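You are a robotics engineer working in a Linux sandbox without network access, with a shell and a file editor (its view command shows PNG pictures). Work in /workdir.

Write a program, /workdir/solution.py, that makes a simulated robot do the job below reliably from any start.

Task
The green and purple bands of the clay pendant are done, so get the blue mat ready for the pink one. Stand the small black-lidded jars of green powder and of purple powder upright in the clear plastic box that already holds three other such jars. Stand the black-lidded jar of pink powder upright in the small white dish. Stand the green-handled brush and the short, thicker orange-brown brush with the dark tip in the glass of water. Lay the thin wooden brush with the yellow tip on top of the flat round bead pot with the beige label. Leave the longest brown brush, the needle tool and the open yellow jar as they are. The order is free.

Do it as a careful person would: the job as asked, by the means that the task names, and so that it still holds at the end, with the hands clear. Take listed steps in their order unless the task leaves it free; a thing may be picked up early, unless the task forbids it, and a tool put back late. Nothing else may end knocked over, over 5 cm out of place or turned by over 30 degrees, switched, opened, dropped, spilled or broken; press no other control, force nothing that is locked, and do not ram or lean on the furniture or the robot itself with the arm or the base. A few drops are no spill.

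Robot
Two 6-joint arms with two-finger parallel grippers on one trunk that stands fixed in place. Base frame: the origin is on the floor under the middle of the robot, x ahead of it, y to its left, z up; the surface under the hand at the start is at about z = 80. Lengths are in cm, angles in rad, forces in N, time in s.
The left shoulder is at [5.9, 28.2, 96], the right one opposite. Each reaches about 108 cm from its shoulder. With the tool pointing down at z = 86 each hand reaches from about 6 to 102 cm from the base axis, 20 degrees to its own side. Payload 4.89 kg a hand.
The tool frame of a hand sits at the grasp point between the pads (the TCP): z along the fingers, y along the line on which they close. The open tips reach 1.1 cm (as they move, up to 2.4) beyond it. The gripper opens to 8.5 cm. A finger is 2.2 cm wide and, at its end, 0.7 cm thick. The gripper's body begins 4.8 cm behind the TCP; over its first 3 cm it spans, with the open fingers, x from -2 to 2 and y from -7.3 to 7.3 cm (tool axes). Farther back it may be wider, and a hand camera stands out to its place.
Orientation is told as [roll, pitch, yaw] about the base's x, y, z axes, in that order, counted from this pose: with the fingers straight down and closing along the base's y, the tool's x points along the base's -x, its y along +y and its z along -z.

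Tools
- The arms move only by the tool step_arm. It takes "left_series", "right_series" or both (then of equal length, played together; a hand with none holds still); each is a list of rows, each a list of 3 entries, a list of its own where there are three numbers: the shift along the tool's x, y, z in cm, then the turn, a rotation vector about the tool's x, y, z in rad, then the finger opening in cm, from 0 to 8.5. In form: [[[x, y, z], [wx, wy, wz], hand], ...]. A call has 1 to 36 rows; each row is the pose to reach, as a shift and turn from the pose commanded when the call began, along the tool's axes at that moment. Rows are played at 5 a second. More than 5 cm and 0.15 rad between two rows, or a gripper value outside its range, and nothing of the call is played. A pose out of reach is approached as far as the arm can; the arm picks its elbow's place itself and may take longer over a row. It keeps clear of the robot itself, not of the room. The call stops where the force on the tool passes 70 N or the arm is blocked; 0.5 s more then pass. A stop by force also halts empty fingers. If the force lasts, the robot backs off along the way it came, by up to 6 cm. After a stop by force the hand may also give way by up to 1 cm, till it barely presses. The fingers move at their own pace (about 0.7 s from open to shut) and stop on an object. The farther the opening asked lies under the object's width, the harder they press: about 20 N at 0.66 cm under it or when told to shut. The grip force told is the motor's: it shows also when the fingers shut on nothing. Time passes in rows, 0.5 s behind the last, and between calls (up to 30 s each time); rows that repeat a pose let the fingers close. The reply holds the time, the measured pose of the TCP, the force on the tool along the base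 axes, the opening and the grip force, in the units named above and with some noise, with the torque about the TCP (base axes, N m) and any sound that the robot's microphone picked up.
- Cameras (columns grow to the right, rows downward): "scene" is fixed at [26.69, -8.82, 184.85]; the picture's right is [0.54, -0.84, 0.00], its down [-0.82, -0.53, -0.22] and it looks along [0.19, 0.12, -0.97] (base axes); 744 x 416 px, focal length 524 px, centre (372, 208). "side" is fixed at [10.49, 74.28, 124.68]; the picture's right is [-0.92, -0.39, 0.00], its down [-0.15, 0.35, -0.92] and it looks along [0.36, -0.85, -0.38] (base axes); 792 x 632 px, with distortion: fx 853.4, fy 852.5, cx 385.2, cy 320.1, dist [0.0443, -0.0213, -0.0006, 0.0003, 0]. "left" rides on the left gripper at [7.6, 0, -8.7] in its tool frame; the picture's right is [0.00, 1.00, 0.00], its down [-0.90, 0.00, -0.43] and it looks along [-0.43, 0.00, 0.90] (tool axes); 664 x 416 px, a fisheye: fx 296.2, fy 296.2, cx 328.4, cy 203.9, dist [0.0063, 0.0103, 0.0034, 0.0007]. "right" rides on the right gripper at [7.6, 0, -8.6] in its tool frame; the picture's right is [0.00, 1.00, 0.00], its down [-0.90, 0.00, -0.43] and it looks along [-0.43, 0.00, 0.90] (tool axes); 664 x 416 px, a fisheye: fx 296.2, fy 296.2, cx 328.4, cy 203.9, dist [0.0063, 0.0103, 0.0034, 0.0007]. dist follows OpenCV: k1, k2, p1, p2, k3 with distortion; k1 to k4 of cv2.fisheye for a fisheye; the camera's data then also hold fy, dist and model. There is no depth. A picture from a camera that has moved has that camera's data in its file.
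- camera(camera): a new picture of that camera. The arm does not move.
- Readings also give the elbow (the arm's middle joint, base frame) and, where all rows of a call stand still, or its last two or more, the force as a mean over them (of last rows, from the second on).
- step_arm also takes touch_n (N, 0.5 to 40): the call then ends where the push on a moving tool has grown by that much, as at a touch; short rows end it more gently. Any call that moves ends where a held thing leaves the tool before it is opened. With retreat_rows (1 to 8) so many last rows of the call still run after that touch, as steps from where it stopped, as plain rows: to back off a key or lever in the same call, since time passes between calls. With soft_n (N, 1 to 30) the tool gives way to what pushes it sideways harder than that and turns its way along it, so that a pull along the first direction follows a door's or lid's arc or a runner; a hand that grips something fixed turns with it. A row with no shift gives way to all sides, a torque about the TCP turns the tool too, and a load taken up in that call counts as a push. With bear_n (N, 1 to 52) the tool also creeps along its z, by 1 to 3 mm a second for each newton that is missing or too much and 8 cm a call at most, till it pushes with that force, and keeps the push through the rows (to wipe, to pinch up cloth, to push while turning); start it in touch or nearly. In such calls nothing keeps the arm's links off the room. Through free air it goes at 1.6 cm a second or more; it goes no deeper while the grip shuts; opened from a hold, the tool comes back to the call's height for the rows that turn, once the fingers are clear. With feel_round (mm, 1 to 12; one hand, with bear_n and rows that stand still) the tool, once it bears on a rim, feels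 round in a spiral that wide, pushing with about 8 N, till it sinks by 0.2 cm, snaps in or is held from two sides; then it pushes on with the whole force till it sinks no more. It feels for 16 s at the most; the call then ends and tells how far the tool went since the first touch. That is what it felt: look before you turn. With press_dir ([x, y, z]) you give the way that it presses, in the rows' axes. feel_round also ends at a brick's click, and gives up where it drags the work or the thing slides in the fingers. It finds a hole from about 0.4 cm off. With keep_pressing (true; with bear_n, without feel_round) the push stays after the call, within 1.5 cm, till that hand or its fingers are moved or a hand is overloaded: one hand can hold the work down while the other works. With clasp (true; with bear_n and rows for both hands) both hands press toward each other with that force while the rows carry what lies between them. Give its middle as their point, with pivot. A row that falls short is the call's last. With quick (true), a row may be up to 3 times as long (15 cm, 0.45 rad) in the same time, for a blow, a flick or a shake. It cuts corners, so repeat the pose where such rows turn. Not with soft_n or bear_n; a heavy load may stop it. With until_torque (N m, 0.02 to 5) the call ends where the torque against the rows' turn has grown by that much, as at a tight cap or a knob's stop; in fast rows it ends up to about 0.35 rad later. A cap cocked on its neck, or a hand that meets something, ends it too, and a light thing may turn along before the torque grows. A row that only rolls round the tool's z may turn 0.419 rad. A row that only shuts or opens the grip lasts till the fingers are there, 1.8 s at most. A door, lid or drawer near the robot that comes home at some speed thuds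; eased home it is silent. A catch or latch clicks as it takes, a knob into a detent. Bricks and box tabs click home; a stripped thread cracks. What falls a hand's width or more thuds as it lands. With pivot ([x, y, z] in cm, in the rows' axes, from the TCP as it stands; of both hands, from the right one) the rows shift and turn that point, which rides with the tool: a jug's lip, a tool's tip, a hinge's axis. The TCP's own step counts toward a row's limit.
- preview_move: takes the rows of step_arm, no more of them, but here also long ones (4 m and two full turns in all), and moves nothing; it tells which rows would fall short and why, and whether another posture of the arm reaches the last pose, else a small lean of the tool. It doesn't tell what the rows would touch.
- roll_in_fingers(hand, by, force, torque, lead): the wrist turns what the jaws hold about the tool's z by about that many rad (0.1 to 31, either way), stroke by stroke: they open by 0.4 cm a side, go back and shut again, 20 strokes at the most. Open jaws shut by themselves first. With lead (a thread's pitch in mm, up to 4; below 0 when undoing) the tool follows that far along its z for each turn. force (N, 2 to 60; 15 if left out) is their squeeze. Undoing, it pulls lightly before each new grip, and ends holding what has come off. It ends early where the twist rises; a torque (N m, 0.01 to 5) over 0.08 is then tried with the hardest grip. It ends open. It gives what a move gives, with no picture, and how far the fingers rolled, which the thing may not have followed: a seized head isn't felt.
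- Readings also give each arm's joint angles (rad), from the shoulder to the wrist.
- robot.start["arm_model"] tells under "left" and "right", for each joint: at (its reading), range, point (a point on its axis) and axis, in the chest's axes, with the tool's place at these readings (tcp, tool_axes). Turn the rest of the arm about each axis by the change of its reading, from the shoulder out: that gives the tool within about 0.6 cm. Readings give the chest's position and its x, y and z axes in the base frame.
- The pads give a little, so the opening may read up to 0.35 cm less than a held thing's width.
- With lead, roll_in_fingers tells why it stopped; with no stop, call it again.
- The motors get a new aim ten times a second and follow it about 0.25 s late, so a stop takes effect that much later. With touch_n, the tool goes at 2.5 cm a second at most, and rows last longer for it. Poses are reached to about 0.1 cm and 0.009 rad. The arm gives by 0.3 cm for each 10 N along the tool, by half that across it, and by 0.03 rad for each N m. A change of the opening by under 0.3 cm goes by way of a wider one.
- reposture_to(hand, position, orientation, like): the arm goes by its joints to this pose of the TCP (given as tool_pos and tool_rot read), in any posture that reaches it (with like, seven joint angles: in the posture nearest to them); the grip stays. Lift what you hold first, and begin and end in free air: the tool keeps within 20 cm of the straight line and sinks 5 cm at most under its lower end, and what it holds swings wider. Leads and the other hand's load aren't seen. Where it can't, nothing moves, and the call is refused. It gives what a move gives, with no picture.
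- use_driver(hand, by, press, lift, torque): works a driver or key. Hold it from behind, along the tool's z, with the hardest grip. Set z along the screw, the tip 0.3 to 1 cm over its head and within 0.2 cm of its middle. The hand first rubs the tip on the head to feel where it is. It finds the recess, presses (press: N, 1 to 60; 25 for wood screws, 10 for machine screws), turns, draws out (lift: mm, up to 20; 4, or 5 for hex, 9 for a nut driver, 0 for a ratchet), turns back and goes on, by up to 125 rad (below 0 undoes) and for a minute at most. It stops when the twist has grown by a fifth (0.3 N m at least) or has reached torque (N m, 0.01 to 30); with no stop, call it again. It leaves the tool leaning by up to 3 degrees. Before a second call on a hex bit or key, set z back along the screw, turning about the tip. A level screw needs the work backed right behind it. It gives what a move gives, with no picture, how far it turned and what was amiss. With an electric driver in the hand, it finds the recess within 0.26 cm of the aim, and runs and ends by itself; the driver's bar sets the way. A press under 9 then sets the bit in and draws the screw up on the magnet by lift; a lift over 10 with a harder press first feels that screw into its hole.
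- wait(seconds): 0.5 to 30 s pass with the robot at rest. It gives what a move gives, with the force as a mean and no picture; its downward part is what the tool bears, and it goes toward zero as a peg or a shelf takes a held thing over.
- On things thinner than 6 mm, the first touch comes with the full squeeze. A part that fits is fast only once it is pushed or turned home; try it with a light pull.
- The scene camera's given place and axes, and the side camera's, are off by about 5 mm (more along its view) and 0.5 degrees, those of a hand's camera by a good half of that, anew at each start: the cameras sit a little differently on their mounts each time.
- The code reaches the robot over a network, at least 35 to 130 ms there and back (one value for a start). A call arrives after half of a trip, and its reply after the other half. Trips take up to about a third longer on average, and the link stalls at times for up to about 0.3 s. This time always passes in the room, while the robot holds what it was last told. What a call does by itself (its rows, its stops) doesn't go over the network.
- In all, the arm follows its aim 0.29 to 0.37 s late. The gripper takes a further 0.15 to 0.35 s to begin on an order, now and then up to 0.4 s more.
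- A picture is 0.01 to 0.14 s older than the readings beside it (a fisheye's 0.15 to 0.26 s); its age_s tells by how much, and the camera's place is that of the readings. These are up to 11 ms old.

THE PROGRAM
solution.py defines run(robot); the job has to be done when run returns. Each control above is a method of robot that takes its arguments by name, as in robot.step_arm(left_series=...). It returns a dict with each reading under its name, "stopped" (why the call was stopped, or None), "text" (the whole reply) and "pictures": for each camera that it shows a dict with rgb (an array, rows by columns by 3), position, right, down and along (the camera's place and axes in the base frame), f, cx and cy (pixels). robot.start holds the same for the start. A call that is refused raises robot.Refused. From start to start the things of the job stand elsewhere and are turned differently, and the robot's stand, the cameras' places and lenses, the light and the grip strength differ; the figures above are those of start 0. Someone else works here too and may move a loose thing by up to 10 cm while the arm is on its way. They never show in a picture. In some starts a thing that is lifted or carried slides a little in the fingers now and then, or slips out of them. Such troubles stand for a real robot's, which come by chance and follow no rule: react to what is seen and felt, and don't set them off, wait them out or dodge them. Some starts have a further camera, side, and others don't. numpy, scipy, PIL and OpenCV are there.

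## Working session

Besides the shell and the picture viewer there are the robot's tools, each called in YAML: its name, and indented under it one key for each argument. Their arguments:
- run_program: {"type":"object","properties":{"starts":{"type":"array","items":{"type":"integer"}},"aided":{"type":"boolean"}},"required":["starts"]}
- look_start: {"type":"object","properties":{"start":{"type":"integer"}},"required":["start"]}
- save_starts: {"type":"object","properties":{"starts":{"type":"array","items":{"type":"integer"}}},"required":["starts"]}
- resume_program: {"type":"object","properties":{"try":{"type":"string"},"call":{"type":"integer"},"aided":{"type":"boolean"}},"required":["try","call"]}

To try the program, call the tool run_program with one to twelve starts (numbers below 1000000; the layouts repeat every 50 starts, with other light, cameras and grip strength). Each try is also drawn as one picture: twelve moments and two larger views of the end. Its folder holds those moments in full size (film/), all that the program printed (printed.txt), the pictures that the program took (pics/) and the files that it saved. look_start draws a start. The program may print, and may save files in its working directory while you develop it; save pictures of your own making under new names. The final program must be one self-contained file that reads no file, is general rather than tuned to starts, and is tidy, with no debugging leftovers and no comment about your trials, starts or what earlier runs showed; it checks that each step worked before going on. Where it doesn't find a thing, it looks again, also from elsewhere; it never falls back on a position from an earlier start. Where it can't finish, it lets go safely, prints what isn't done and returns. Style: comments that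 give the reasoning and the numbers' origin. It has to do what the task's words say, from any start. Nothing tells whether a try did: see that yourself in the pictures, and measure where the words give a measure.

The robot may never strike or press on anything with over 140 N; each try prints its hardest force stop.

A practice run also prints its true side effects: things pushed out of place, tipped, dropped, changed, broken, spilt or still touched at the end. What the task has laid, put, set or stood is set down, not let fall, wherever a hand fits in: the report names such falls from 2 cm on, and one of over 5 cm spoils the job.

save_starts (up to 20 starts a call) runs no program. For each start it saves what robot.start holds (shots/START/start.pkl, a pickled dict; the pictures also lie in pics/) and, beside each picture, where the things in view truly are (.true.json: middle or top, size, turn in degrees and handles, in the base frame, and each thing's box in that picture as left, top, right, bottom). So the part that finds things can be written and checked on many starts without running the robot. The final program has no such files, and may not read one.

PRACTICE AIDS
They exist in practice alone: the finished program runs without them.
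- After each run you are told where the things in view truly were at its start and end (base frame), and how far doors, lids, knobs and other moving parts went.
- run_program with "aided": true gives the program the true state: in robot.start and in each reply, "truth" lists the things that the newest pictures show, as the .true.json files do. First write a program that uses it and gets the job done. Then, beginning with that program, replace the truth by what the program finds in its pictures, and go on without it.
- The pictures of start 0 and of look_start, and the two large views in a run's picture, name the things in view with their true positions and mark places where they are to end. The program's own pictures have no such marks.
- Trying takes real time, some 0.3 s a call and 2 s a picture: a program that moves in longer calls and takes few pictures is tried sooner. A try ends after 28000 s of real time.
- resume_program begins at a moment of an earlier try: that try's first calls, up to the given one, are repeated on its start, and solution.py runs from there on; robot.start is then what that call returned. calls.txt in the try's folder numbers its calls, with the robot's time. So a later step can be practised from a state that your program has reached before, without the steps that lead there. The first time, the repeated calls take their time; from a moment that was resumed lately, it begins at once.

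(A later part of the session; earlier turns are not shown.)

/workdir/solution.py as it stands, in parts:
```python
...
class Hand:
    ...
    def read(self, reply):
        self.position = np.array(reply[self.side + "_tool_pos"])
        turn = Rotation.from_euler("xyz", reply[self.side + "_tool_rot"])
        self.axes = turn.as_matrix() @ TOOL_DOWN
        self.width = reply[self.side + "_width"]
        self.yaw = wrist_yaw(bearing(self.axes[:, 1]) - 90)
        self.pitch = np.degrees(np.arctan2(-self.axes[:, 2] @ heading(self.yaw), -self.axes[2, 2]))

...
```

run_program:
  starts: [30,31,32,33,34,35]

```text
start 30: the program ran to its end; ended at 432 s after 198 calls; force stops 0; side effects: none; picture: runs/027_start30/film.png
truly, at the start (base frame, cm): green mica jar middle [60.0, -8.0, 81.8], turned 35.0 degrees; clear pigment box top [68.9, -25.6, 80.1], turned -116.0 degrees; purple mica jar middle [55.3, 24.9, 81.8], turned 92.0 degrees; pink mica jar middle [60.5, 18.1, 81.8], turned 28.0 degrees; mixing dish top [47.9, 26.4, 80.5], turned -5.0 degrees; thin paint brush middle [47.4, 6.7, 80.4], turned -69.0 degrees; water cup top [44.5, -6.9, 80.6], turned -90.0 degrees; round paint brush middle [41.2, 6.5, 80.4], turned 92.0 degrees; bead pot middle [57.2, 1.6, 80.7], turned 67.0 degrees; short paint brush middle [44.2, 4.5, 80.4], turned -79.0 degrees; green mica jar lid middle [60.0, -8.0, 83.0], turned 35.0 degrees; gold mica jar lid middle [63.8, -26.5, 83.0], turned -13.0 degrees; silver mica jar lid middle [67.3, -22.1, 81.9], turned 163.0 degrees; purple mica jar lid middle [55.3, 24.9, 83.0], turned 92.0 degrees; silver mica jar middle [66.9, -23.3, 81.9], turned 163.0 degrees; pink mica jar lid middle [60.5, 18.1,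 83.0], turned 28.0 degrees
truly, at the end (base frame, cm): green mica jar middle [71.9, -25.6, 81.8], turned 25.0 degrees; clear pigment box top [68.9, -25.7, 80.1], turned -116.0 degrees; purple mica jar middle [71.3, -21.4, 81.8], turned 141.0 degrees; pink mica jar middle [48.0, 26.5, 82.2], turned 28.0 degrees; mixing dish top [47.9, 26.4, 80.5], turned -5.0 degrees; thin paint brush middle [41.6, -7.5, 88.0], turned 0.0 degrees; water cup top [44.5, -6.9, 80.6], turned -90.0 degrees; round paint brush middle [57.2, 1.4, 81.8], turned 95.0 degrees; bead pot middle [57.2, 1.6, 80.7], turned 67.0 degrees; short paint brush middle [41.7, -6.8, 87.8], turned -1.0 degrees; glaze pot lid middle [58.0, -45.5, 84.3], turned 166.0 degrees; paper wipe middle [46.8, -52.8, 80.6]; clay scrap middle [54.0, -34.4, 84.6], turned 168.0 degrees; glaze pot middle [58.0, -45.5, 82.3], turned 166.0 degrees; clear plastic bag middle [53.8, -34.3, 84.5]; clay scrap middle [53.8, -34.6, 83.9], turned -124.0 degrees

start 31: the program ran to its end; ended at 441 s after 198 calls; force stops 0; side effects: none; picture: runs/027_start31/film.png
truly, at the start (base frame, cm): green mica jar middle [60.0, -2.9, 81.8], turned 35.0 degrees; clear pigment box top [68.9, -20.6, 80.1], turned -116.0 degrees; purple mica jar middle [55.3, 29.9, 81.8], turned 92.0 degrees; pink mica jar middle [60.5, 23.1, 81.8], turned 28.0 degrees; mixing dish top [43.3, 31.1, 80.5], turned 166.0 degrees; thin paint brush middle [47.4, 11.7, 80.4], turned -69.0 degrees; water cup top [44.5, -1.9, 80.7], turned -90.0 degrees; round paint brush middle [41.2, 11.5, 80.4], turned 92.0 degrees; bead pot middle [57.2, 6.6, 80.7], turned 67.0 degrees; short paint brush middle [44.2, 9.5, 80.4], turned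 -79.0 degrees; purple mica jar lid middle [55.3, 29.9, 83.0], turned 92.0 degrees; clay scrap middle [54.0, -29.4, 84.6], turned 168.0 degrees; clear plastic bag middle [53.8, -29.3, 84.5]; gold mica jar lid middle [63.8, -21.5, 83.0], turned -13.0 degrees; clay scrap middle [53.8, -29.6, 83.9], turned -124.0 degrees; pink mica jar lid middle [60.5, 23.1, 83.0], turned 28.0 degrees
truly, at the end (base frame, cm): green mica jar middle [72.3, -20.8, 81.8], turned 25.0 degrees; clear pigment box top [68.9, -20.6, 80.1], turned -116.0 degrees; purple mica jar middle [72.1, -16.3, 81.8], turned 156.0 degrees; pink mica jar middle [43.4, 31.2, 82.2], turned 28.0 degrees; mixing dish top [43.3, 31.1, 80.5], turned 166.0 degrees; thin paint brush middle [41.6, -2.5, 88.0], turned 2.0 degrees; water cup top [44.5, -1.9, 80.6], turned -90.0 degrees; round paint brush middle [57.3, 6.7, 81.8], turned 95.0 degrees; bead pot middle [57.2, 6.6, 80.7], turned 67.0 degrees; short paint brush middle [41.7, -1.8, 87.8], turned -1.0 degrees; paper wipe middle [46.8, -47.8, 80.6]; glaze pot lid middle [58.0, -40.5, 84.3], turned 166.0 degrees; round clay blank middle [46.8, -59.2, 80.7], turned -90.0 degrees; glaze pot middle [58.0, -40.5, 82.3], turned 166.0 degrees; baking tile middle [50.0, -62.5, 80.3], turned -87.0 degrees; clay scrap middle [54.0, -29.4, 84.6], turned 168.0 degrees

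start 32: the program ran to its end; ended at 535 s after 249 calls; force stops 0; side effects: none; picture: runs/027_start32/film.png
truly, at the start (base frame, cm): green mica jar middle [65.0, -7.9, 81.8], turned 35.0 degrees; clear pigment box top [73.9, -25.6, 80.1], turned -116.0 degrees; purple mica jar middle [60.3, 24.9, 81.8], turned 92.0 degrees; pink mica jar middle [65.5, 18.1, 81.8], turned 28.0 degrees; mixing dish top [50.8, 25.9, 80.5], turned 2.0 degrees; thin paint brush middle [52.4, 6.7, 80.4], turned -69.0 degrees; water cup top [49.5, -6.9, 80.7], turned -90.0 degrees; round paint brush middle [46.2, 6.5, 80.4], turned 92.0 degrees; bead pot middle [62.2, 1.6, 80.7], turned 67.0 degrees; short paint brush middle [49.2, 4.5, 80.4], turned -79.0 degrees; purple mica jar lid middle [60.3, 24.9, 83.0], turned 92.0 degrees; brush water glass middle [49.5, -6.8, 83.9], turned -90.0 degrees; long paint brush middle [54.9, -10.8, 80.5], turned -7.0 degrees; green mica jar lid middle [65.0, -7.9, 83.0], turned 35.0 degrees; glitter pot lid middle [57.9, -7.1, 80.9], turned -70.0 degrees; clay scrap middle [59.0, -34.4, 84.6], turned 168.0 degrees
truly, at the end (base frame, cm): green mica jar middle [77.1, -25.4, 81.8], turned 25.0 degrees; clear pigment box top [73.9, -25.6, 80.1], turned -116.0 degrees; purple mica jar middle [76.5, -21.1, 81.8], turned 156.0 degrees; pink mica jar middle [50.5, 26.1, 82.2], turned 28.0 degrees; mixing dish top [50.8, 25.9, 80.5], turned 2.0 degrees; thin paint brush middle [46.6, -6.0, 88.0], turned -2.0 degrees; water cup top [49.5, -6.9, 80.6], turned -90.0 degrees; round paint brush middle [62.3, 1.5, 81.8], turned 95.0 degrees; bead pot middle [62.2, 1.6, 80.7], turned 67.0 degrees; short paint brush middle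 [46.7, -6.7, 87.8], turned 1.0 degrees; paper wipe middle [51.8, -52.8, 80.6]; glaze pot lid middle [63.0, -45.5, 84.3], turned 166.0 degrees; clay scrap middle [59.0, -34.4, 84.6], turned 168.0 degrees; clear plastic bag middle [58.8, -34.3, 84.5]; clay scrap middle [58.8, -34.6, 83.9], turned -124.0 degrees; round clay blank middle [51.8, -64.2, 80.7], turned -90.0 degrees
Trouble: the short brush slipped out of the fingers.
Trouble: the short brush had to be laid in the open first, for a better grip.

start 33: the program ran to its end; ended at 434 s after 198 calls; force stops 0; side effects: none; picture: runs/027_start33/film.png
truly, at the start (base frame, cm): green mica jar middle [55.0, -3.0, 81.8], turned 35.0 degrees; clear pigment box top [63.9, -20.6, 80.1], turned -116.0 degrees; purple mica jar middle [50.3, 29.9, 81.8], turned 92.0 degrees; pink mica jar middle [55.5, 23.1, 81.8], turned 28.0 degrees; mixing dish top [43.5, 30.2, 80.5], turned -91.0 degrees; thin paint brush middle [42.4, 11.7, 80.4], turned -69.0 degrees; water cup top [39.5, -1.9, 80.6], turned -90.0 degrees; round paint brush middle [36.2, 11.5, 80.4], turned 92.0 degrees; bead pot middle [52.2, 6.6, 80.7], turned 67.0 degrees; short paint brush middle [39.2, 9.5, 80.4], turned -79.0 degrees; gold mica jar lid middle [58.8, -21.5, 83.0], turned -13.0 degrees; silver mica jar middle [61.9, -18.3, 81.9], turned 163.0 degrees; silver mica jar lid middle [62.3, -17.1, 81.9], turned 163.0 degrees; copper mica jar lid middle [62.7, -21.5, 81.9], turned -155.0 degrees; gold mica jar middle [58.8, -21.5, 81.8], turned -13.0 degrees; copper mica jar middle [63.2, -22.6, 81.9], turned -155.0 degrees
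truly, at the end (base frame, cm): green mica jar middle [67.2, -20.5, 81.8], turned 25.0 degrees; clear pigment box top [63.9, -20.6, 80.1], turned -116.0 degrees; purple mica jar middle [66.4, -16.0, 81.8], turned 156.0 degrees; pink mica jar middle [43.6, 30.2, 82.2], turned 28.0 degrees; mixing dish top [43.5, 30.2, 80.5], turned -91.0 degrees; thin paint brush middle [36.6, -1.3, 88.0], turned 0.0 degrees; water cup top [39.5, -1.9, 80.6], turned -90.0 degrees; round paint brush middle [52.1, 6.7, 81.8], turned 95.0 degrees; bead pot middle [52.2, 6.6, 80.7], turned 67.0 degrees; short paint brush middle [36.7, -2.0, 87.8], turned -1.0 degrees; glaze pot lid middle [53.0, -40.5, 84.3], turned 166.0 degrees; paper wipe middle [41.8, -47.8, 80.6]; glaze pot middle [53.0, -40.5, 82.3], turned 166.0 degrees; round clay blank middle [41.8, -59.2, 80.7], turned -90.0 degrees; baking tile middle [45.0, -62.5, 80.3], turned -87.0 degrees; clay scrap middle [49.0, -29.4, 84.6], turned 168.0 degrees

start 34: the program ran to its end; ended at 467 s after 214 calls; force stops 0; side effects: none; picture: runs/027_start34/film.png
truly, at the start (base frame, cm): green mica jar middle [65.0, -8.0, 81.8], turned 35.0 degrees; clear pigment box top [73.9, -25.7, 80.1], turned -116.0 degrees; purple mica jar middle [60.3, 24.9, 81.8], turned 92.0 degrees; pink mica jar middle [65.5, 18.1, 81.8], turned 28.0 degrees; mixing dish top [51.2, 25.3, 80.5], turned -12.0 degrees; thin paint brush middle [52.4, 6.7, 80.4], turned -69.0 degrees; water cup top [49.5, -6.9, 80.6], turned -90.0 degrees; round paint brush middle [46.2, 6.5, 80.4], turned 92.0 degrees; bead pot middle [62.2, 1.6, 80.7], turned 67.0 degrees; short paint brush middle [49.2, 4.5, 80.4], turned -79.0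 degrees; purple mica jar lid middle [60.3, 24.9, 83.0], turned 92.0 degrees; pink mica jar lid middle [65.5, 18.1, 83.0], turned 28.0 degrees; mixing dish middle [51.2, 25.3, 81.5], turned -12.0 degrees; oval clay pendant middle [55.0, 17.3, 80.3], turned -60.0 degrees; paper scrap middle [53.7, 16.5, 80.3]; brush water glass middle [49.5, -6.8, 83.9], turned -90.0 degrees
truly, at the end (base frame, cm): green mica jar middle [77.3, -25.9, 81.8], turned 26.0 degrees; clear pigment box top [73.9, -25.7, 80.1], turned -116.0 degrees; purple mica jar middle [77.4, -21.8, 81.8], turned 156.0 degrees; pink mica jar middle [51.1, 25.4, 82.2], turned 28.0 degrees; mixing dish top [51.2, 25.3, 80.5], turned -12.0 degrees; thin paint brush middle [46.6, -6.0, 88.0], turned -3.0 degrees; water cup top [49.5, -6.9, 80.6], turned -90.0 degrees; round paint brush middle [62.3, 1.6, 81.8], turned 95.0 degrees; bead pot middle [62.2, 1.6, 80.7], turned 67.0 degrees; short paint brush middle [46.7, -6.7, 87.8], turned 0.0 degrees; paper wipe middle [51.8, -52.8, 80.6]; glaze pot lid middle [63.0, -45.5, 84.3], turned 166.0 degrees; clay scrap middle [59.0, -34.4, 84.6], turned 168.0 degrees; clear plastic bag middle [58.8, -34.3, 84.5]; round clay blank middle [51.8, -64.2, 80.7], turned -90.0 degrees; clay scrap middle [58.8, -34.6, 83.9], turned -124.0 degrees
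Trouble: the green brush slipped out of the fingers.

start 35: the program ran to its end; ended at 442 s after 198 calls; force stops 0; side effects: none; picture: runs/027_start35/film.png
truly, at the start (base frame, cm): green mica jar middle [55.0, -8.0, 81.8], turned 35.0 degrees; clear pigment box top [63.9, -25.6, 80.1], turned -116.0 degrees; purple mica jar middle [50.3, 24.9, 81.8], turned 92.0 degrees; pink mica jar middle [55.5, 18.1, 81.8], turned 28.0 degrees; mixing dish top [41.8, 25.9, 80.5], turned 69.0 degrees; thin paint brush middle [42.4, 6.7, 80.4], turned -69.0 degrees; water cup top [39.5, -6.9, 80.6], turned -90.0 degrees; round paint brush middle [36.2, 6.5, 80.4], turned 92.0 degrees; bead pot middle [52.2, 1.6, 80.7], turned 67.0 degrees; short paint brush middle [39.2, 4.5, 80.4], turned -79.0 degrees; purple mica jar lid middle [50.3, 24.9, 83.0], turned 92.0 degrees; gold mica jar lid middle [58.8, -26.5, 83.0], turned -13.0 degrees; pink mica jar lid middle [55.5, 18.1, 83.0], turned 28.0 degrees; silver mica jar lid middle [62.3, -22.1, 81.9], turned 163.0 degrees; silver mica jar middle [61.9, -23.3, 81.9], turned 163.0 degrees; green mica jar lid middle [55.0, -8.0, 83.0], turned 35.0 degrees
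truly, at the end (base frame, cm): green mica jar middle [67.1, -25.8, 81.8], turned 25.0 degrees; clear pigment box top [63.9, -25.6, 80.1], turned -116.0 degrees; purple mica jar middle [67.0, -21.3, 81.8], turned 141.0 degrees; pink mica jar middle [41.7, 25.9, 82.2], turned 28.0 degrees; mixing dish top [41.8, 25.9, 80.5], turned 69.0 degrees; thin paint brush middle [36.6, -7.3, 88.0], turned -1.0 degrees; water cup top [39.5, -6.9, 80.6], turned -90.0 degrees; round paint brush middle [52.1, 1.5, 81.8], turned 95.0 degrees; bead pot middle [52.2, 1.6, 80.7], turned 67.0 degrees; short paint brush middle [36.7, -6.7, 87.8], turned 0.0 degrees; glaze pot lid middle [53.0, -45.5, 84.3], turned 166.0 degrees; glaze pot middle [53.0, -45.5, 82.3], turned 166.0 degrees; paper wipe middle [41.8, -52.8, 80.6]; clay scrap middle [49.0, -34.4, 84.6], turned 168.0 degrees; clear plastic bag middle [48.8, -34.3, 84.5]; clay scrap middle [48.8, -34.6, 83.9], turned -124.0 degrees
```

```bash
cd /workdir && md5sum solution.py && ls runs | tail -8 && for d in runs/027_*; do echo "$d: $(tr '\n' '|' < $d/printed.txt)"; done; ls runs/027_start32 runs/027_start32/film; ls runs/027_start32/pics | tail -4; grep -n -i "thud\|left the tool" runs/027_start3[24]/calls.txt | cut -c1-220
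```

```text
bfa191111340afde72c27f331e138db3  solution.py
026_start127
026_start128
027_start30
027_start31
027_start32
027_start33
027_start34
027_start35
runs/027_start30: 
runs/027_start31: 
runs/027_start32: Trouble: the short brush slipped out of the fingers.|Trouble: the short brush had to be laid in the open first, for a better grip.|
runs/027_start33: 
runs/027_start34: Trouble: the green brush slipped out of the fingers.|
runs/027_start35: 
runs/027_start32:
calls.txt
film
film.png
pics
printed.txt
solution.py

runs/027_start32/film:
00_0s.png
01_24s.png
02_47s.png
03_80s.png
04_112s.png
05_150s.png
06_179s.png
07_230s.png
08_293s.png
09_364s.png
10_432s.png
11_535s.png
284_right.json
284_right.png
286_right.json
286_right.png
```

View /workdir/runs/027_start32/film.png

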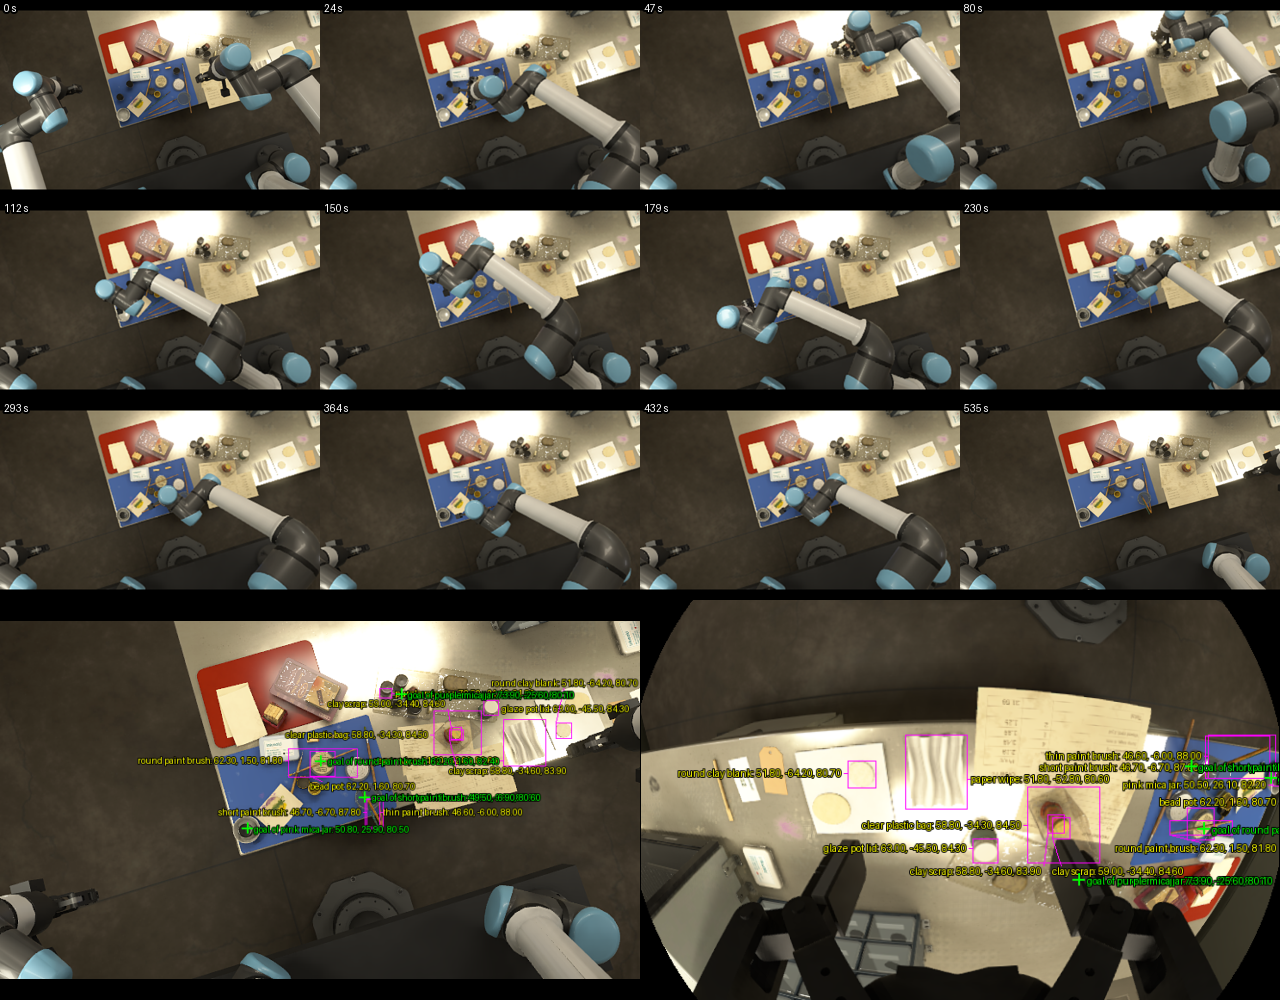

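run_program:
  starts: [36,37,38,39,40,41,42]

```text
start 36: the program ran to its end; ended at 443 s after 199 calls; force stops 0; side effects: none; picture: runs/028_start36/film.png
truly, at the start (base frame, cm): green mica jar middle [55.0, -3.0, 81.8], turned 35.0 degrees; clear pigment box top [63.9, -20.6, 80.1], turned -116.0 degrees; purple mica jar middle [50.3, 29.9, 81.8], turned 92.0 degrees; pink mica jar middle [55.5, 23.1, 81.8], turned 28.0 degrees; mixing dish top [39.0, 30.0, 80.5], turned -90.0 degrees; thin paint brush middle [42.4, 11.7, 80.4], turned -69.0 degrees; water cup top [39.5, -1.9, 80.7], turned -90.0 degrees; round paint brush middle [36.2, 11.5, 80.4], turned 92.0 degrees; bead pot middle [52.2, 6.6, 80.7], turned 67.0 degrees; short paint brush middle [39.2, 9.5, 80.4], turned -79.0 degrees; green mica jar lid middle [55.0, -3.0, 83.0], turned 35.0 degrees; gold mica jar lid middle [58.8, -21.5, 83.0], turned -13.0 degrees; silver mica jar lid middle [62.3, -17.1, 81.9], turned 163.0 degrees; silver mica jar middle [61.9, -18.3, 81.9], turned 163.0 degrees; gold mica jar middle [58.8, -21.5, 81.8], turned -13.0 degrees; glitter pot lid middle [47.9, -2.1, 80.9], turned -70.0 degrees
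truly, at the end (base frame, cm): green mica jar middle [67.1, -20.9, 81.8], turned 23.0 degrees; clear pigment box top [63.9, -20.6, 80.1], turned -116.0 degrees; purple mica jar middle [66.6, -16.4, 81.8], turned 141.0 degrees; pink mica jar middle [38.9, 29.9, 82.2], turned 28.0 degrees; mixing dish top [39.0, 30.0, 80.5], turned -90.0 degrees; thin paint brush middle [36.6, -2.7, 88.0], turned 2.0 degrees; water cup top [39.5, -1.9, 80.6], turned -90.0 degrees; round paint brush middle [52.2, 6.4, 81.8], turned 95.0 degrees; bead pot middle [52.2, 6.6, 80.7], turned 67.0 degrees; short paint brush middle [36.7, -2.0, 87.8], turned 1.0 degrees; glaze pot lid middle [53.0, -40.5, 84.3], turned 166.0 degrees; paper wipe middle [41.8, -47.8, 80.6]; glaze pot middle [53.0, -40.5, 82.3], turned 166.0 degrees; round clay blank middle [41.8, -59.2, 80.7], turned -90.0 degrees; baking tile middle [45.0, -62.5, 80.3], turned -87.0 degrees; clay scrap middle [49.0, -29.4, 84.6], turned 168.0 degrees

start 37: the program ran to its end; ended at 446 s after 199 calls; force stops 0; side effects: none; picture: runs/028_start37/film.png
truly, at the start (base frame, cm): green mica jar middle [55.0, -8.0, 81.8], turned 35.0 degrees; clear pigment box top [63.9, -25.6, 80.1], turned -116.0 degrees; purple mica jar middle [50.3, 24.9, 81.8], turned 92.0 degrees; pink mica jar middle [55.5, 18.1, 81.8], turned 28.0 degrees; mixing dish top [40.0, 26.2, 80.5], turned -85.0 degrees; thin paint brush middle [42.4, 6.7, 80.4], turned -69.0 degrees; water cup top [39.5, -6.9, 80.7], turned -90.0 degrees; round paint brush middle [36.2, 6.5, 80.4], turned 92.0 degrees; bead pot middle [52.2, 1.6, 80.7], turned 67.0 degrees; short paint brush middle [39.2, 4.5, 80.4], turned -79.0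 degrees; green mica jar lid middle [55.0, -8.0, 83.0], turned 35.0 degrees; gold mica jar lid middle [58.8, -26.5, 83.0], turned -13.0 degrees; silver mica jar lid middle [62.3, -22.1, 81.9], turned 163.0 degrees; silver mica jar middle [61.9, -23.3, 81.9], turned 163.0 degrees; gold mica jar middle [58.8, -26.5, 81.8], turned -13.0 degrees; copper mica jar lid middle [62.7, -26.5, 81.9], turned -155.0 degrees
truly, at the end (base frame, cm): green mica jar middle [67.2, -25.5, 81.8], turned 24.0 degrees; clear pigment box top [63.9, -25.6, 80.1], turned -116.0 degrees; purple mica jar middle [66.3, -20.9, 81.8], turned 156.0 degrees; pink mica jar middle [40.0, 26.1, 82.2], turned 27.0 degrees; mixing dish top [40.0, 26.2, 80.5], turned -85.0 degrees; thin paint brush middle [36.5, -7.4, 88.0], turned -2.0 degrees; water cup top [39.5, -6.9, 80.6], turned -90.0 degrees; round paint brush middle [52.2, 1.6, 81.8], turned 95.0 degrees; bead pot middle [52.2, 1.6, 80.7], turned 67.0 degrees; short paint brush middle [36.7, -6.7, 87.8], turned -1.0 degrees; glaze pot lid middle [53.0, -45.5, 84.3], turned 166.0 degrees; glaze pot middle [53.0, -45.5, 82.3], turned 166.0 degrees; paper wipe middle [41.8, -52.8, 80.6]; clay scrap middle [49.0, -34.4, 84.6], turned 168.0 degrees; clear plastic bag middle [48.8, -34.3, 84.5]; clay scrap middle [48.8, -34.6, 83.9], turned -124.0 degrees

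start 38: the program ran to its end; ended at 444 s after 198 calls; force stops 0; side effects: none; picture: runs/028_start38/film.png
truly, at the start (base frame, cm): green mica jar middle [60.0, -13.0, 81.8], turned 35.0 degrees; clear pigment box top [68.9, -30.6, 80.1], turned -116.0 degrees; purple mica jar middle [55.3, 19.9, 81.8], turned 92.0 degrees; pink mica jar middle [60.5, 13.1, 81.8], turned 28.0 degrees; mixing dish top [44.0, 20.0, 80.5], turned -90.0 degrees; thin paint brush middle [47.4, 1.7, 80.4], turned -69.0 degrees; water cup top [44.5, -11.9, 80.7], turned -90.0 degrees; round paint brush middle [41.2, 1.5, 80.4], turned 92.0 degrees; bead pot middle [57.2, -3.4, 80.7], turned 67.0 degrees; short paint brush middle [44.2, -0.5, 80.4], turned -79.0 degrees; purple mica jar lid middle [55.3, 19.9, 83.0], turned 92.0 degrees; pink mica jar lid middle [60.5, 13.1, 83.0], turned 28.0 degrees; gold mica jar lid middle [63.8, -31.5, 83.0], turned -13.0 degrees; oval clay pendant middle [50.0, 12.3, 80.3], turned -60.0 degrees; silver mica jar middle [66.9, -28.3, 81.9], turned 163.0 degrees; silver mica jar lid middle [67.3, -27.1, 81.9], turned 163.0 degrees
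truly, at the end (base frame, cm): green mica jar middle [71.9, -30.6, 81.8], turned 25.0 degrees; clear pigment box top [68.9, -30.7, 80.1], turned -116.0 degrees; purple mica jar middle [71.8, -26.5, 81.8], turned 142.0 degrees; pink mica jar middle [43.9, 19.9, 82.2], turned 28.0 degrees; mixing dish top [44.0, 20.0, 80.5], turned -90.0 degrees; thin paint brush middle [41.6, -12.4, 88.0], turned 0.0 degrees; water cup top [44.5, -11.9, 80.6], turned -90.0 degrees; round paint brush middle [57.3, -3.4, 81.8], turned 95.0 degrees; bead pot middle [57.2, -3.4, 80.7], turned 67.0 degrees; short paint brush middle [41.7, -11.8, 87.8], turned -1.0 degrees; glaze pot lid middle [58.0, -50.5, 84.3], turned 166.0 degrees; clay scrap middle [54.0, -39.4, 84.6], turned 168.0 degrees; clear plastic bag middle [53.8, -39.3, 84.5]; clay scrap middle [53.8, -39.6, 83.9], turned -124.0 degrees; paper wipe middle [46.8, -57.8, 80.6]; clay scrap middle [54.2, -39.3, 83.2], turned -170.0 degrees

start 39: the program ran to its end; ended at 446 s after 198 calls; force stops 0; side effects: none; picture: runs/028_start39/film.png
truly, at the start (base frame, cm): green mica jar middle [65.0, -8.0, 81.8], turned 35.0 degrees; clear pigment box top [73.9, -25.7, 80.1], turned -116.0 degrees; purple mica jar middle [60.3, 24.9, 81.8], turned 92.0 degrees; pink mica jar middle [65.5, 18.1, 81.8], turned 28.0 degrees; mixing dish top [50.7, 26.7, 80.5], turned 0.0 degrees; thin paint brush middle [52.4, 6.7, 80.4], turned -69.0 degrees; water cup top [49.5, -6.9, 80.7], turned -90.0 degrees; round paint brush middle [46.2, 6.5, 80.4], turned 92.0 degrees; bead pot middle [62.2, 1.6, 80.7], turned 67.0 degrees; short paint brush middle [49.2, 4.5, 80.4], turned -79.0 degrees; clay scrap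 middle [59.0, -34.4, 84.6], turned 168.0 degrees; clear plastic bag middle [58.8, -34.3, 84.5]; clay scrap middle [58.8, -34.6, 83.9], turned -124.0 degrees; clay scrap middle [59.2, -34.3, 83.2], turned -170.0 degrees; gold mica jar lid middle [68.8, -26.5, 83.0], turned -13.0 degrees; clay scrap middle [58.7, -34.6, 82.4], turned -138.0 degrees
truly, at the end (base frame, cm): green mica jar middle [76.9, -25.6, 81.8], turned 26.0 degrees; clear pigment box top [73.9, -25.7, 80.1], turned -116.0 degrees; purple mica jar middle [76.4, -21.1, 81.8], turned 157.0 degrees; pink mica jar middle [50.6, 26.8, 82.2], turned 28.0 degrees; mixing dish top [50.7, 26.7, 80.5], turned 0.0 degrees; thin paint brush middle [46.6, -7.5, 88.0], turned 0.0 degrees; water cup top [49.5, -6.9, 80.6], turned -90.0 degrees; round paint brush middle [62.2, 1.4, 81.8], turned 95.0 degrees; bead pot middle [62.2, 1.6, 80.7], turned 67.0 degrees; short paint brush middle [46.7, -6.9, 87.8], turned 0.0 degrees; paper wipe middle [51.8, -52.8, 80.6]; glaze pot lid middle [63.0, -45.5, 84.3], turned 166.0 degrees; clay scrap middle [59.0, -34.4, 84.6], turned 168.0 degrees; clear plastic bag middle [58.8, -34.3, 84.5]; clay scrap middle [58.8, -34.6, 83.9], turned -124.0 degrees; round clay blank middle [51.8, -64.2, 80.7], turned -90.0 degrees

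start 40: the program ran to its end; ended at 439 s after 199 calls; force stops 0; side effects: none; picture: runs/028_start40/film.png
truly, at the start (base frame, cm): green mica jar middle [60.0, -13.0, 81.8], turned 35.0 degrees; clear pigment box top [68.9, -30.6, 80.1], turned -116.0 degrees; purple mica jar middle [55.3, 19.9, 81.8], turned 92.0 degrees; pink mica jar middle [60.5, 13.1, 81.8], turned 28.0 degrees; mixing dish top [47.6, 20.5, 80.5], turned -112.0 degrees; thin paint brush middle [47.4, 1.7, 80.4], turned -69.0 degrees; water cup top [44.5, -11.9, 80.6], turned -90.0 degrees; round paint brush middle [41.2, 1.5, 80.4], turned 92.0 degrees; bead pot middle [57.2, -3.4, 80.7], turned 67.0 degrees; short paint brush middle [44.2, -0.5, 80.4], turned -79.0 degrees; purple mica jar lid middle [55.3, 19.9, 83.0], turned 92.0 degrees; green mica jar lid middle [60.0, -13.0, 83.0], turned 35.0 degrees; brush water glass middle [44.5, -11.8, 83.9], turned -90.0 degrees; long paint brush middle [49.9, -15.8, 80.5], turned -7.0 degrees; glitter pot lid middle [52.9, -12.2, 80.9], turned -70.0 degrees; pink mica jar lid middle [60.5, 13.1, 83.0], turned 28.0 degrees
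truly, at the end (base frame, cm): green mica jar middle [72.3, -30.8, 81.8], turned 24.0 degrees; clear pigment box top [68.9, -30.6, 80.1], turned -116.0 degrees; purple mica jar middle [72.0, -26.5, 81.8], turned 142.0 degrees; pink mica jar middle [47.7, 20.5, 82.2], turned 28.0 degrees; mixing dish top [47.6, 20.5, 80.5], turned -112.0 degrees; thin paint brush middle [41.6, -12.5, 88.0], turned 2.0 degrees; water cup top [44.5, -11.9, 80.6], turned -90.0 degrees; round paint brush middle [57.2, -3.3, 81.8], turned 95.0 degrees; bead pot middle [57.2, -3.4, 80.7], turned 67.0 degrees; short paint brush middle [41.7, -11.7, 87.8], turned 0.0 degrees; glaze pot lid middle [58.0, -50.5, 84.3], turned 166.0 degrees; clay scrap middle [54.0, -39.4, 84.6], turned 168.0 degrees; clear plastic bag middle [53.8, -39.3, 84.5]; clay scrap middle [53.8, -39.6, 83.9], turned -124.0 degrees; clay scrap middle [54.2, -39.3, 83.2], turned -170.0 degrees; paper wipe middle [46.8, -57.8, 80.6]

start 41: the program ran to its end; ended at 466 s after 217 calls; force stops 0; side effects: none; picture: runs/028_start41/film.png
truly, at the start (base frame, cm): green mica jar middle [60.0, -8.0, 81.8], turned 35.0 degrees; clear pigment box top [68.9, -25.6, 80.1], turned -116.0 degrees; purple mica jar middle [55.3, 24.9, 81.8], turned 92.0 degrees; pink mica jar middle [60.5, 18.1, 81.8], turned 28.0 degrees; mixing dish top [44.0, 25.0, 80.5], turned -90.0 degrees; thin paint brush middle [47.4, 6.7, 80.4], turned -69.0 degrees; water cup top [44.5, -6.9, 80.7], turned -90.0 degrees; round paint brush middle [41.2, 6.5, 80.4], turned 92.0 degrees; bead pot middle [57.2, 1.6, 80.7], turned 67.0 degrees; short paint brush middle [44.2, 4.5, 80.4], turned -79.0 degrees; purple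 mica jar lid middle [55.3, 24.9, 83.0], turned 92.0 degrees; pink mica jar lid middle [60.5, 18.1, 83.0], turned 28.0 degrees; green mica jar lid middle [60.0, -8.0, 83.0], turned 35.0 degrees; long paint brush middle [49.9, -10.8, 80.5], turned -7.0 degrees; brush water glass middle [44.5, -6.8, 83.9], turned -90.0 degrees; glitter pot lid middle [52.9, -7.2, 80.9], turned -70.0 degrees
truly, at the end (base frame, cm): green mica jar middle [72.2, -25.9, 81.8], turned 25.0 degrees; clear pigment box top [68.9, -25.6, 80.1], turned -116.0 degrees; purple mica jar middle [71.6, -21.4, 81.8], turned 141.0 degrees; pink mica jar middle [43.8, 25.1, 82.2], turned 27.0 degrees; mixing dish top [44.0, 25.0, 80.5], turned -90.0 degrees; thin paint brush middle [41.6, -7.4, 88.0], turned -1.0 degrees; water cup top [44.5, -6.9, 80.6], turned -90.0 degrees; round paint brush middle [57.2, 1.5, 81.8], turned 95.0 degrees; bead pot middle [57.2, 1.6, 80.7], turned 67.0 degrees; short paint brush middle [41.7, -6.8, 87.8], turned -1.0 degrees; glaze pot lid middle [58.0, -45.5, 84.3], turned 166.0 degrees; paper wipe middle [46.8, -52.8, 80.6]; clay scrap middle [54.0, -34.4, 84.6], turned 168.0 degrees; glaze pot middle [58.0, -45.5, 82.3], turned 166.0 degrees; clear plastic bag middle [53.8, -34.3, 84.5]; clay scrap middle [53.8, -34.6, 83.9], turned -124.0 degrees
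Trouble: the short brush slipped out of the fingers.

start 42: the program ran to its end; ended at 441 s after 198 calls; force stops 0; side effects: none; picture: runs/028_start42/film.png
truly, at the start (base frame, cm): green mica jar middle [55.0, -7.9, 81.8], turned 35.0 degrees; clear pigment box top [63.9, -25.6, 80.1], turned -116.0 degrees; purple mica jar middle [50.3, 24.9, 81.8], turned 92.0 degrees; pink mica jar middle [55.5, 18.1, 81.8], turned 28.0 degrees; mixing dish top [39.0, 25.0, 80.5], turned -90.0 degrees; thin paint brush middle [42.4, 6.7, 80.4], turned -69.0 degrees; water cup top [39.5, -6.9, 80.7], turned -90.0 degrees; round paint brush middle [36.2, 6.5, 80.4], turned 92.0 degrees; bead pot middle [52.2, 1.6, 80.7], turned 67.0 degrees; short paint brush middle [39.2, 4.5, 80.4], turned -79.0 degrees; green mica jar lid middle [55.0, -7.9, 83.0], turned 35.0 degrees; gold mica jar lid middle [58.8, -26.5, 83.0], turned -13.0 degrees; silver mica jar lid middle [62.3, -22.1, 81.9], turned 163.0 degrees; silver mica jar middle [61.9, -23.3, 81.9], turned 163.0 degrees; purple mica jar lid middle [50.3, 24.9, 83.0], turned 92.0 degrees; gold mica jar middle [58.8, -26.5, 81.8], turned -13.0 degrees
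truly, at the end (base frame, cm): green mica jar middle [67.2, -25.8, 81.8], turned 25.0 degrees; clear pigment box top [63.9, -25.6, 80.1], turned -116.0 degrees; purple mica jar middle [67.0, -21.4, 81.8], turned 142.0 degrees; pink mica jar middle [38.9, 25.0, 82.2], turned 28.0 degrees; mixing dish top [39.0, 25.0, 80.5], turned -90.0 degrees; thin paint brush middle [36.6, -7.4, 88.0], turned -1.0 degrees; water cup top [39.5, -6.9, 80.6], turned -90.0 degrees; round paint brush middle [52.3, 1.4, 81.8], turned 95.0 degrees; bead pot middle [52.2, 1.6, 80.7], turned 67.0 degrees; short paint brush middle [36.7, -6.7, 87.8], turned -1.0 degrees; glaze pot lid middle [53.0, -45.5, 84.3], turned 166.0 degrees; glaze pot middle [53.0, -45.5, 82.3], turned 166.0 degrees; paper wipe middle [41.8, -52.8, 80.6]; clay scrap middle [49.0, -34.4, 84.6], turned 168.0 degrees; clear plastic bag middle [48.8, -34.3, 84.5]; clay scrap middle [48.8, -34.6, 83.9], turned -124.0 degrees
```

```bash
cd /workdir && md5sum solution.py && wc -l solution.py && python3 -c "import ast;ast.parse(open('solution.py').read());print('parses')" && grep -nE "open\(|truth|pickle|np\.load|imread|imwrite" solution.py; ls -d runs/027* runs/028*; for d in runs/027* runs/028*; do echo "== $d"; cat $d/printed.txt 2>/dev/null | head -12; done
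```

```text
bfa191111340afde72c27f331e138db3  solution.py
1607 solution.py
parses
runs/027_start30
runs/027_start31
runs/027_start32
runs/027_start33
runs/027_start34
runs/027_start35
runs/028_start36
runs/028_start37
runs/028_start38
runs/028_start39
runs/028_start40
runs/028_start41
runs/028_start42
== runs/027_start30
== runs/027_start31
== runs/027_start32
Trouble: the short brush slipped out of the fingers.
Trouble: the short brush had to be laid in the open first, for a better grip.
== runs/027_start33
== runs/027_start34
Trouble: the green brush slipped out of the fingers.
== runs/027_start35
== runs/028_start36
== runs/028_start37
== runs/028_start38
== runs/028_start39
== runs/028_start40
== runs/028_start41
Trouble: the short brush slipped out of the fingers.
== runs/028_start42
```

View /workdir/runs/028_start41/film.png

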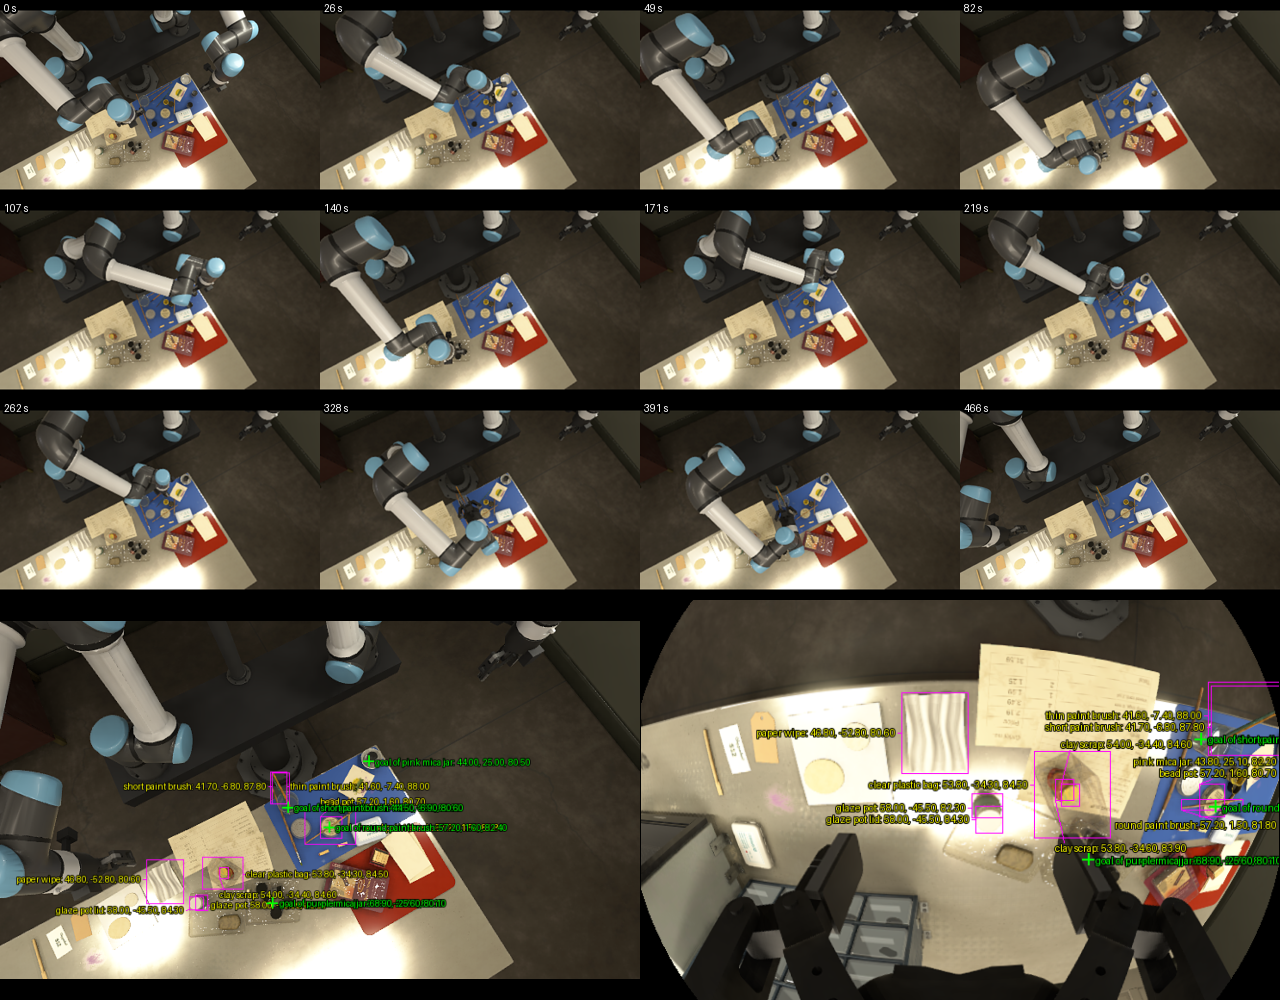

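View /workdir/runs/027_start34/film.png

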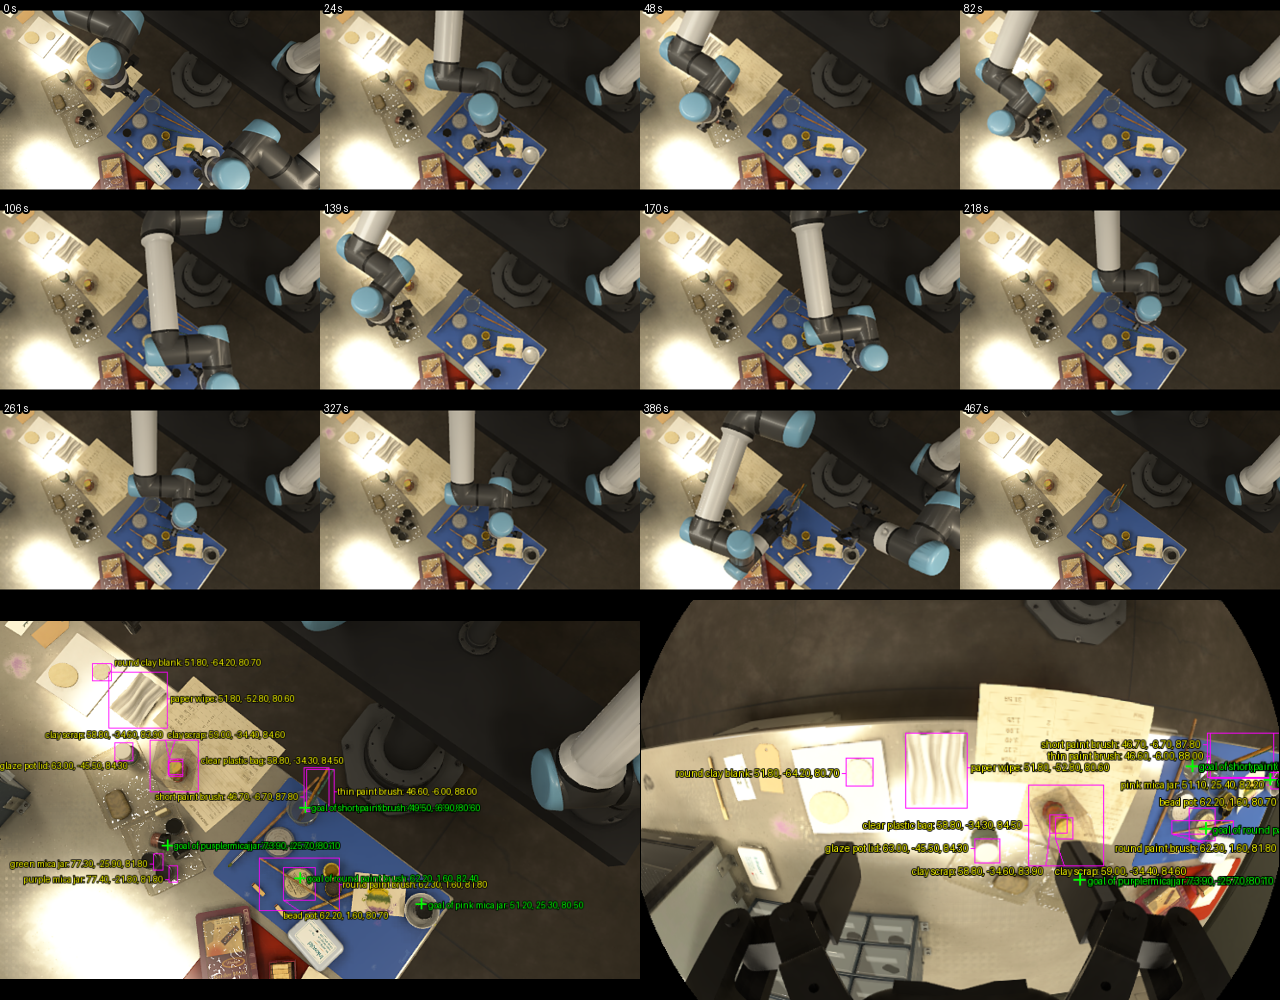

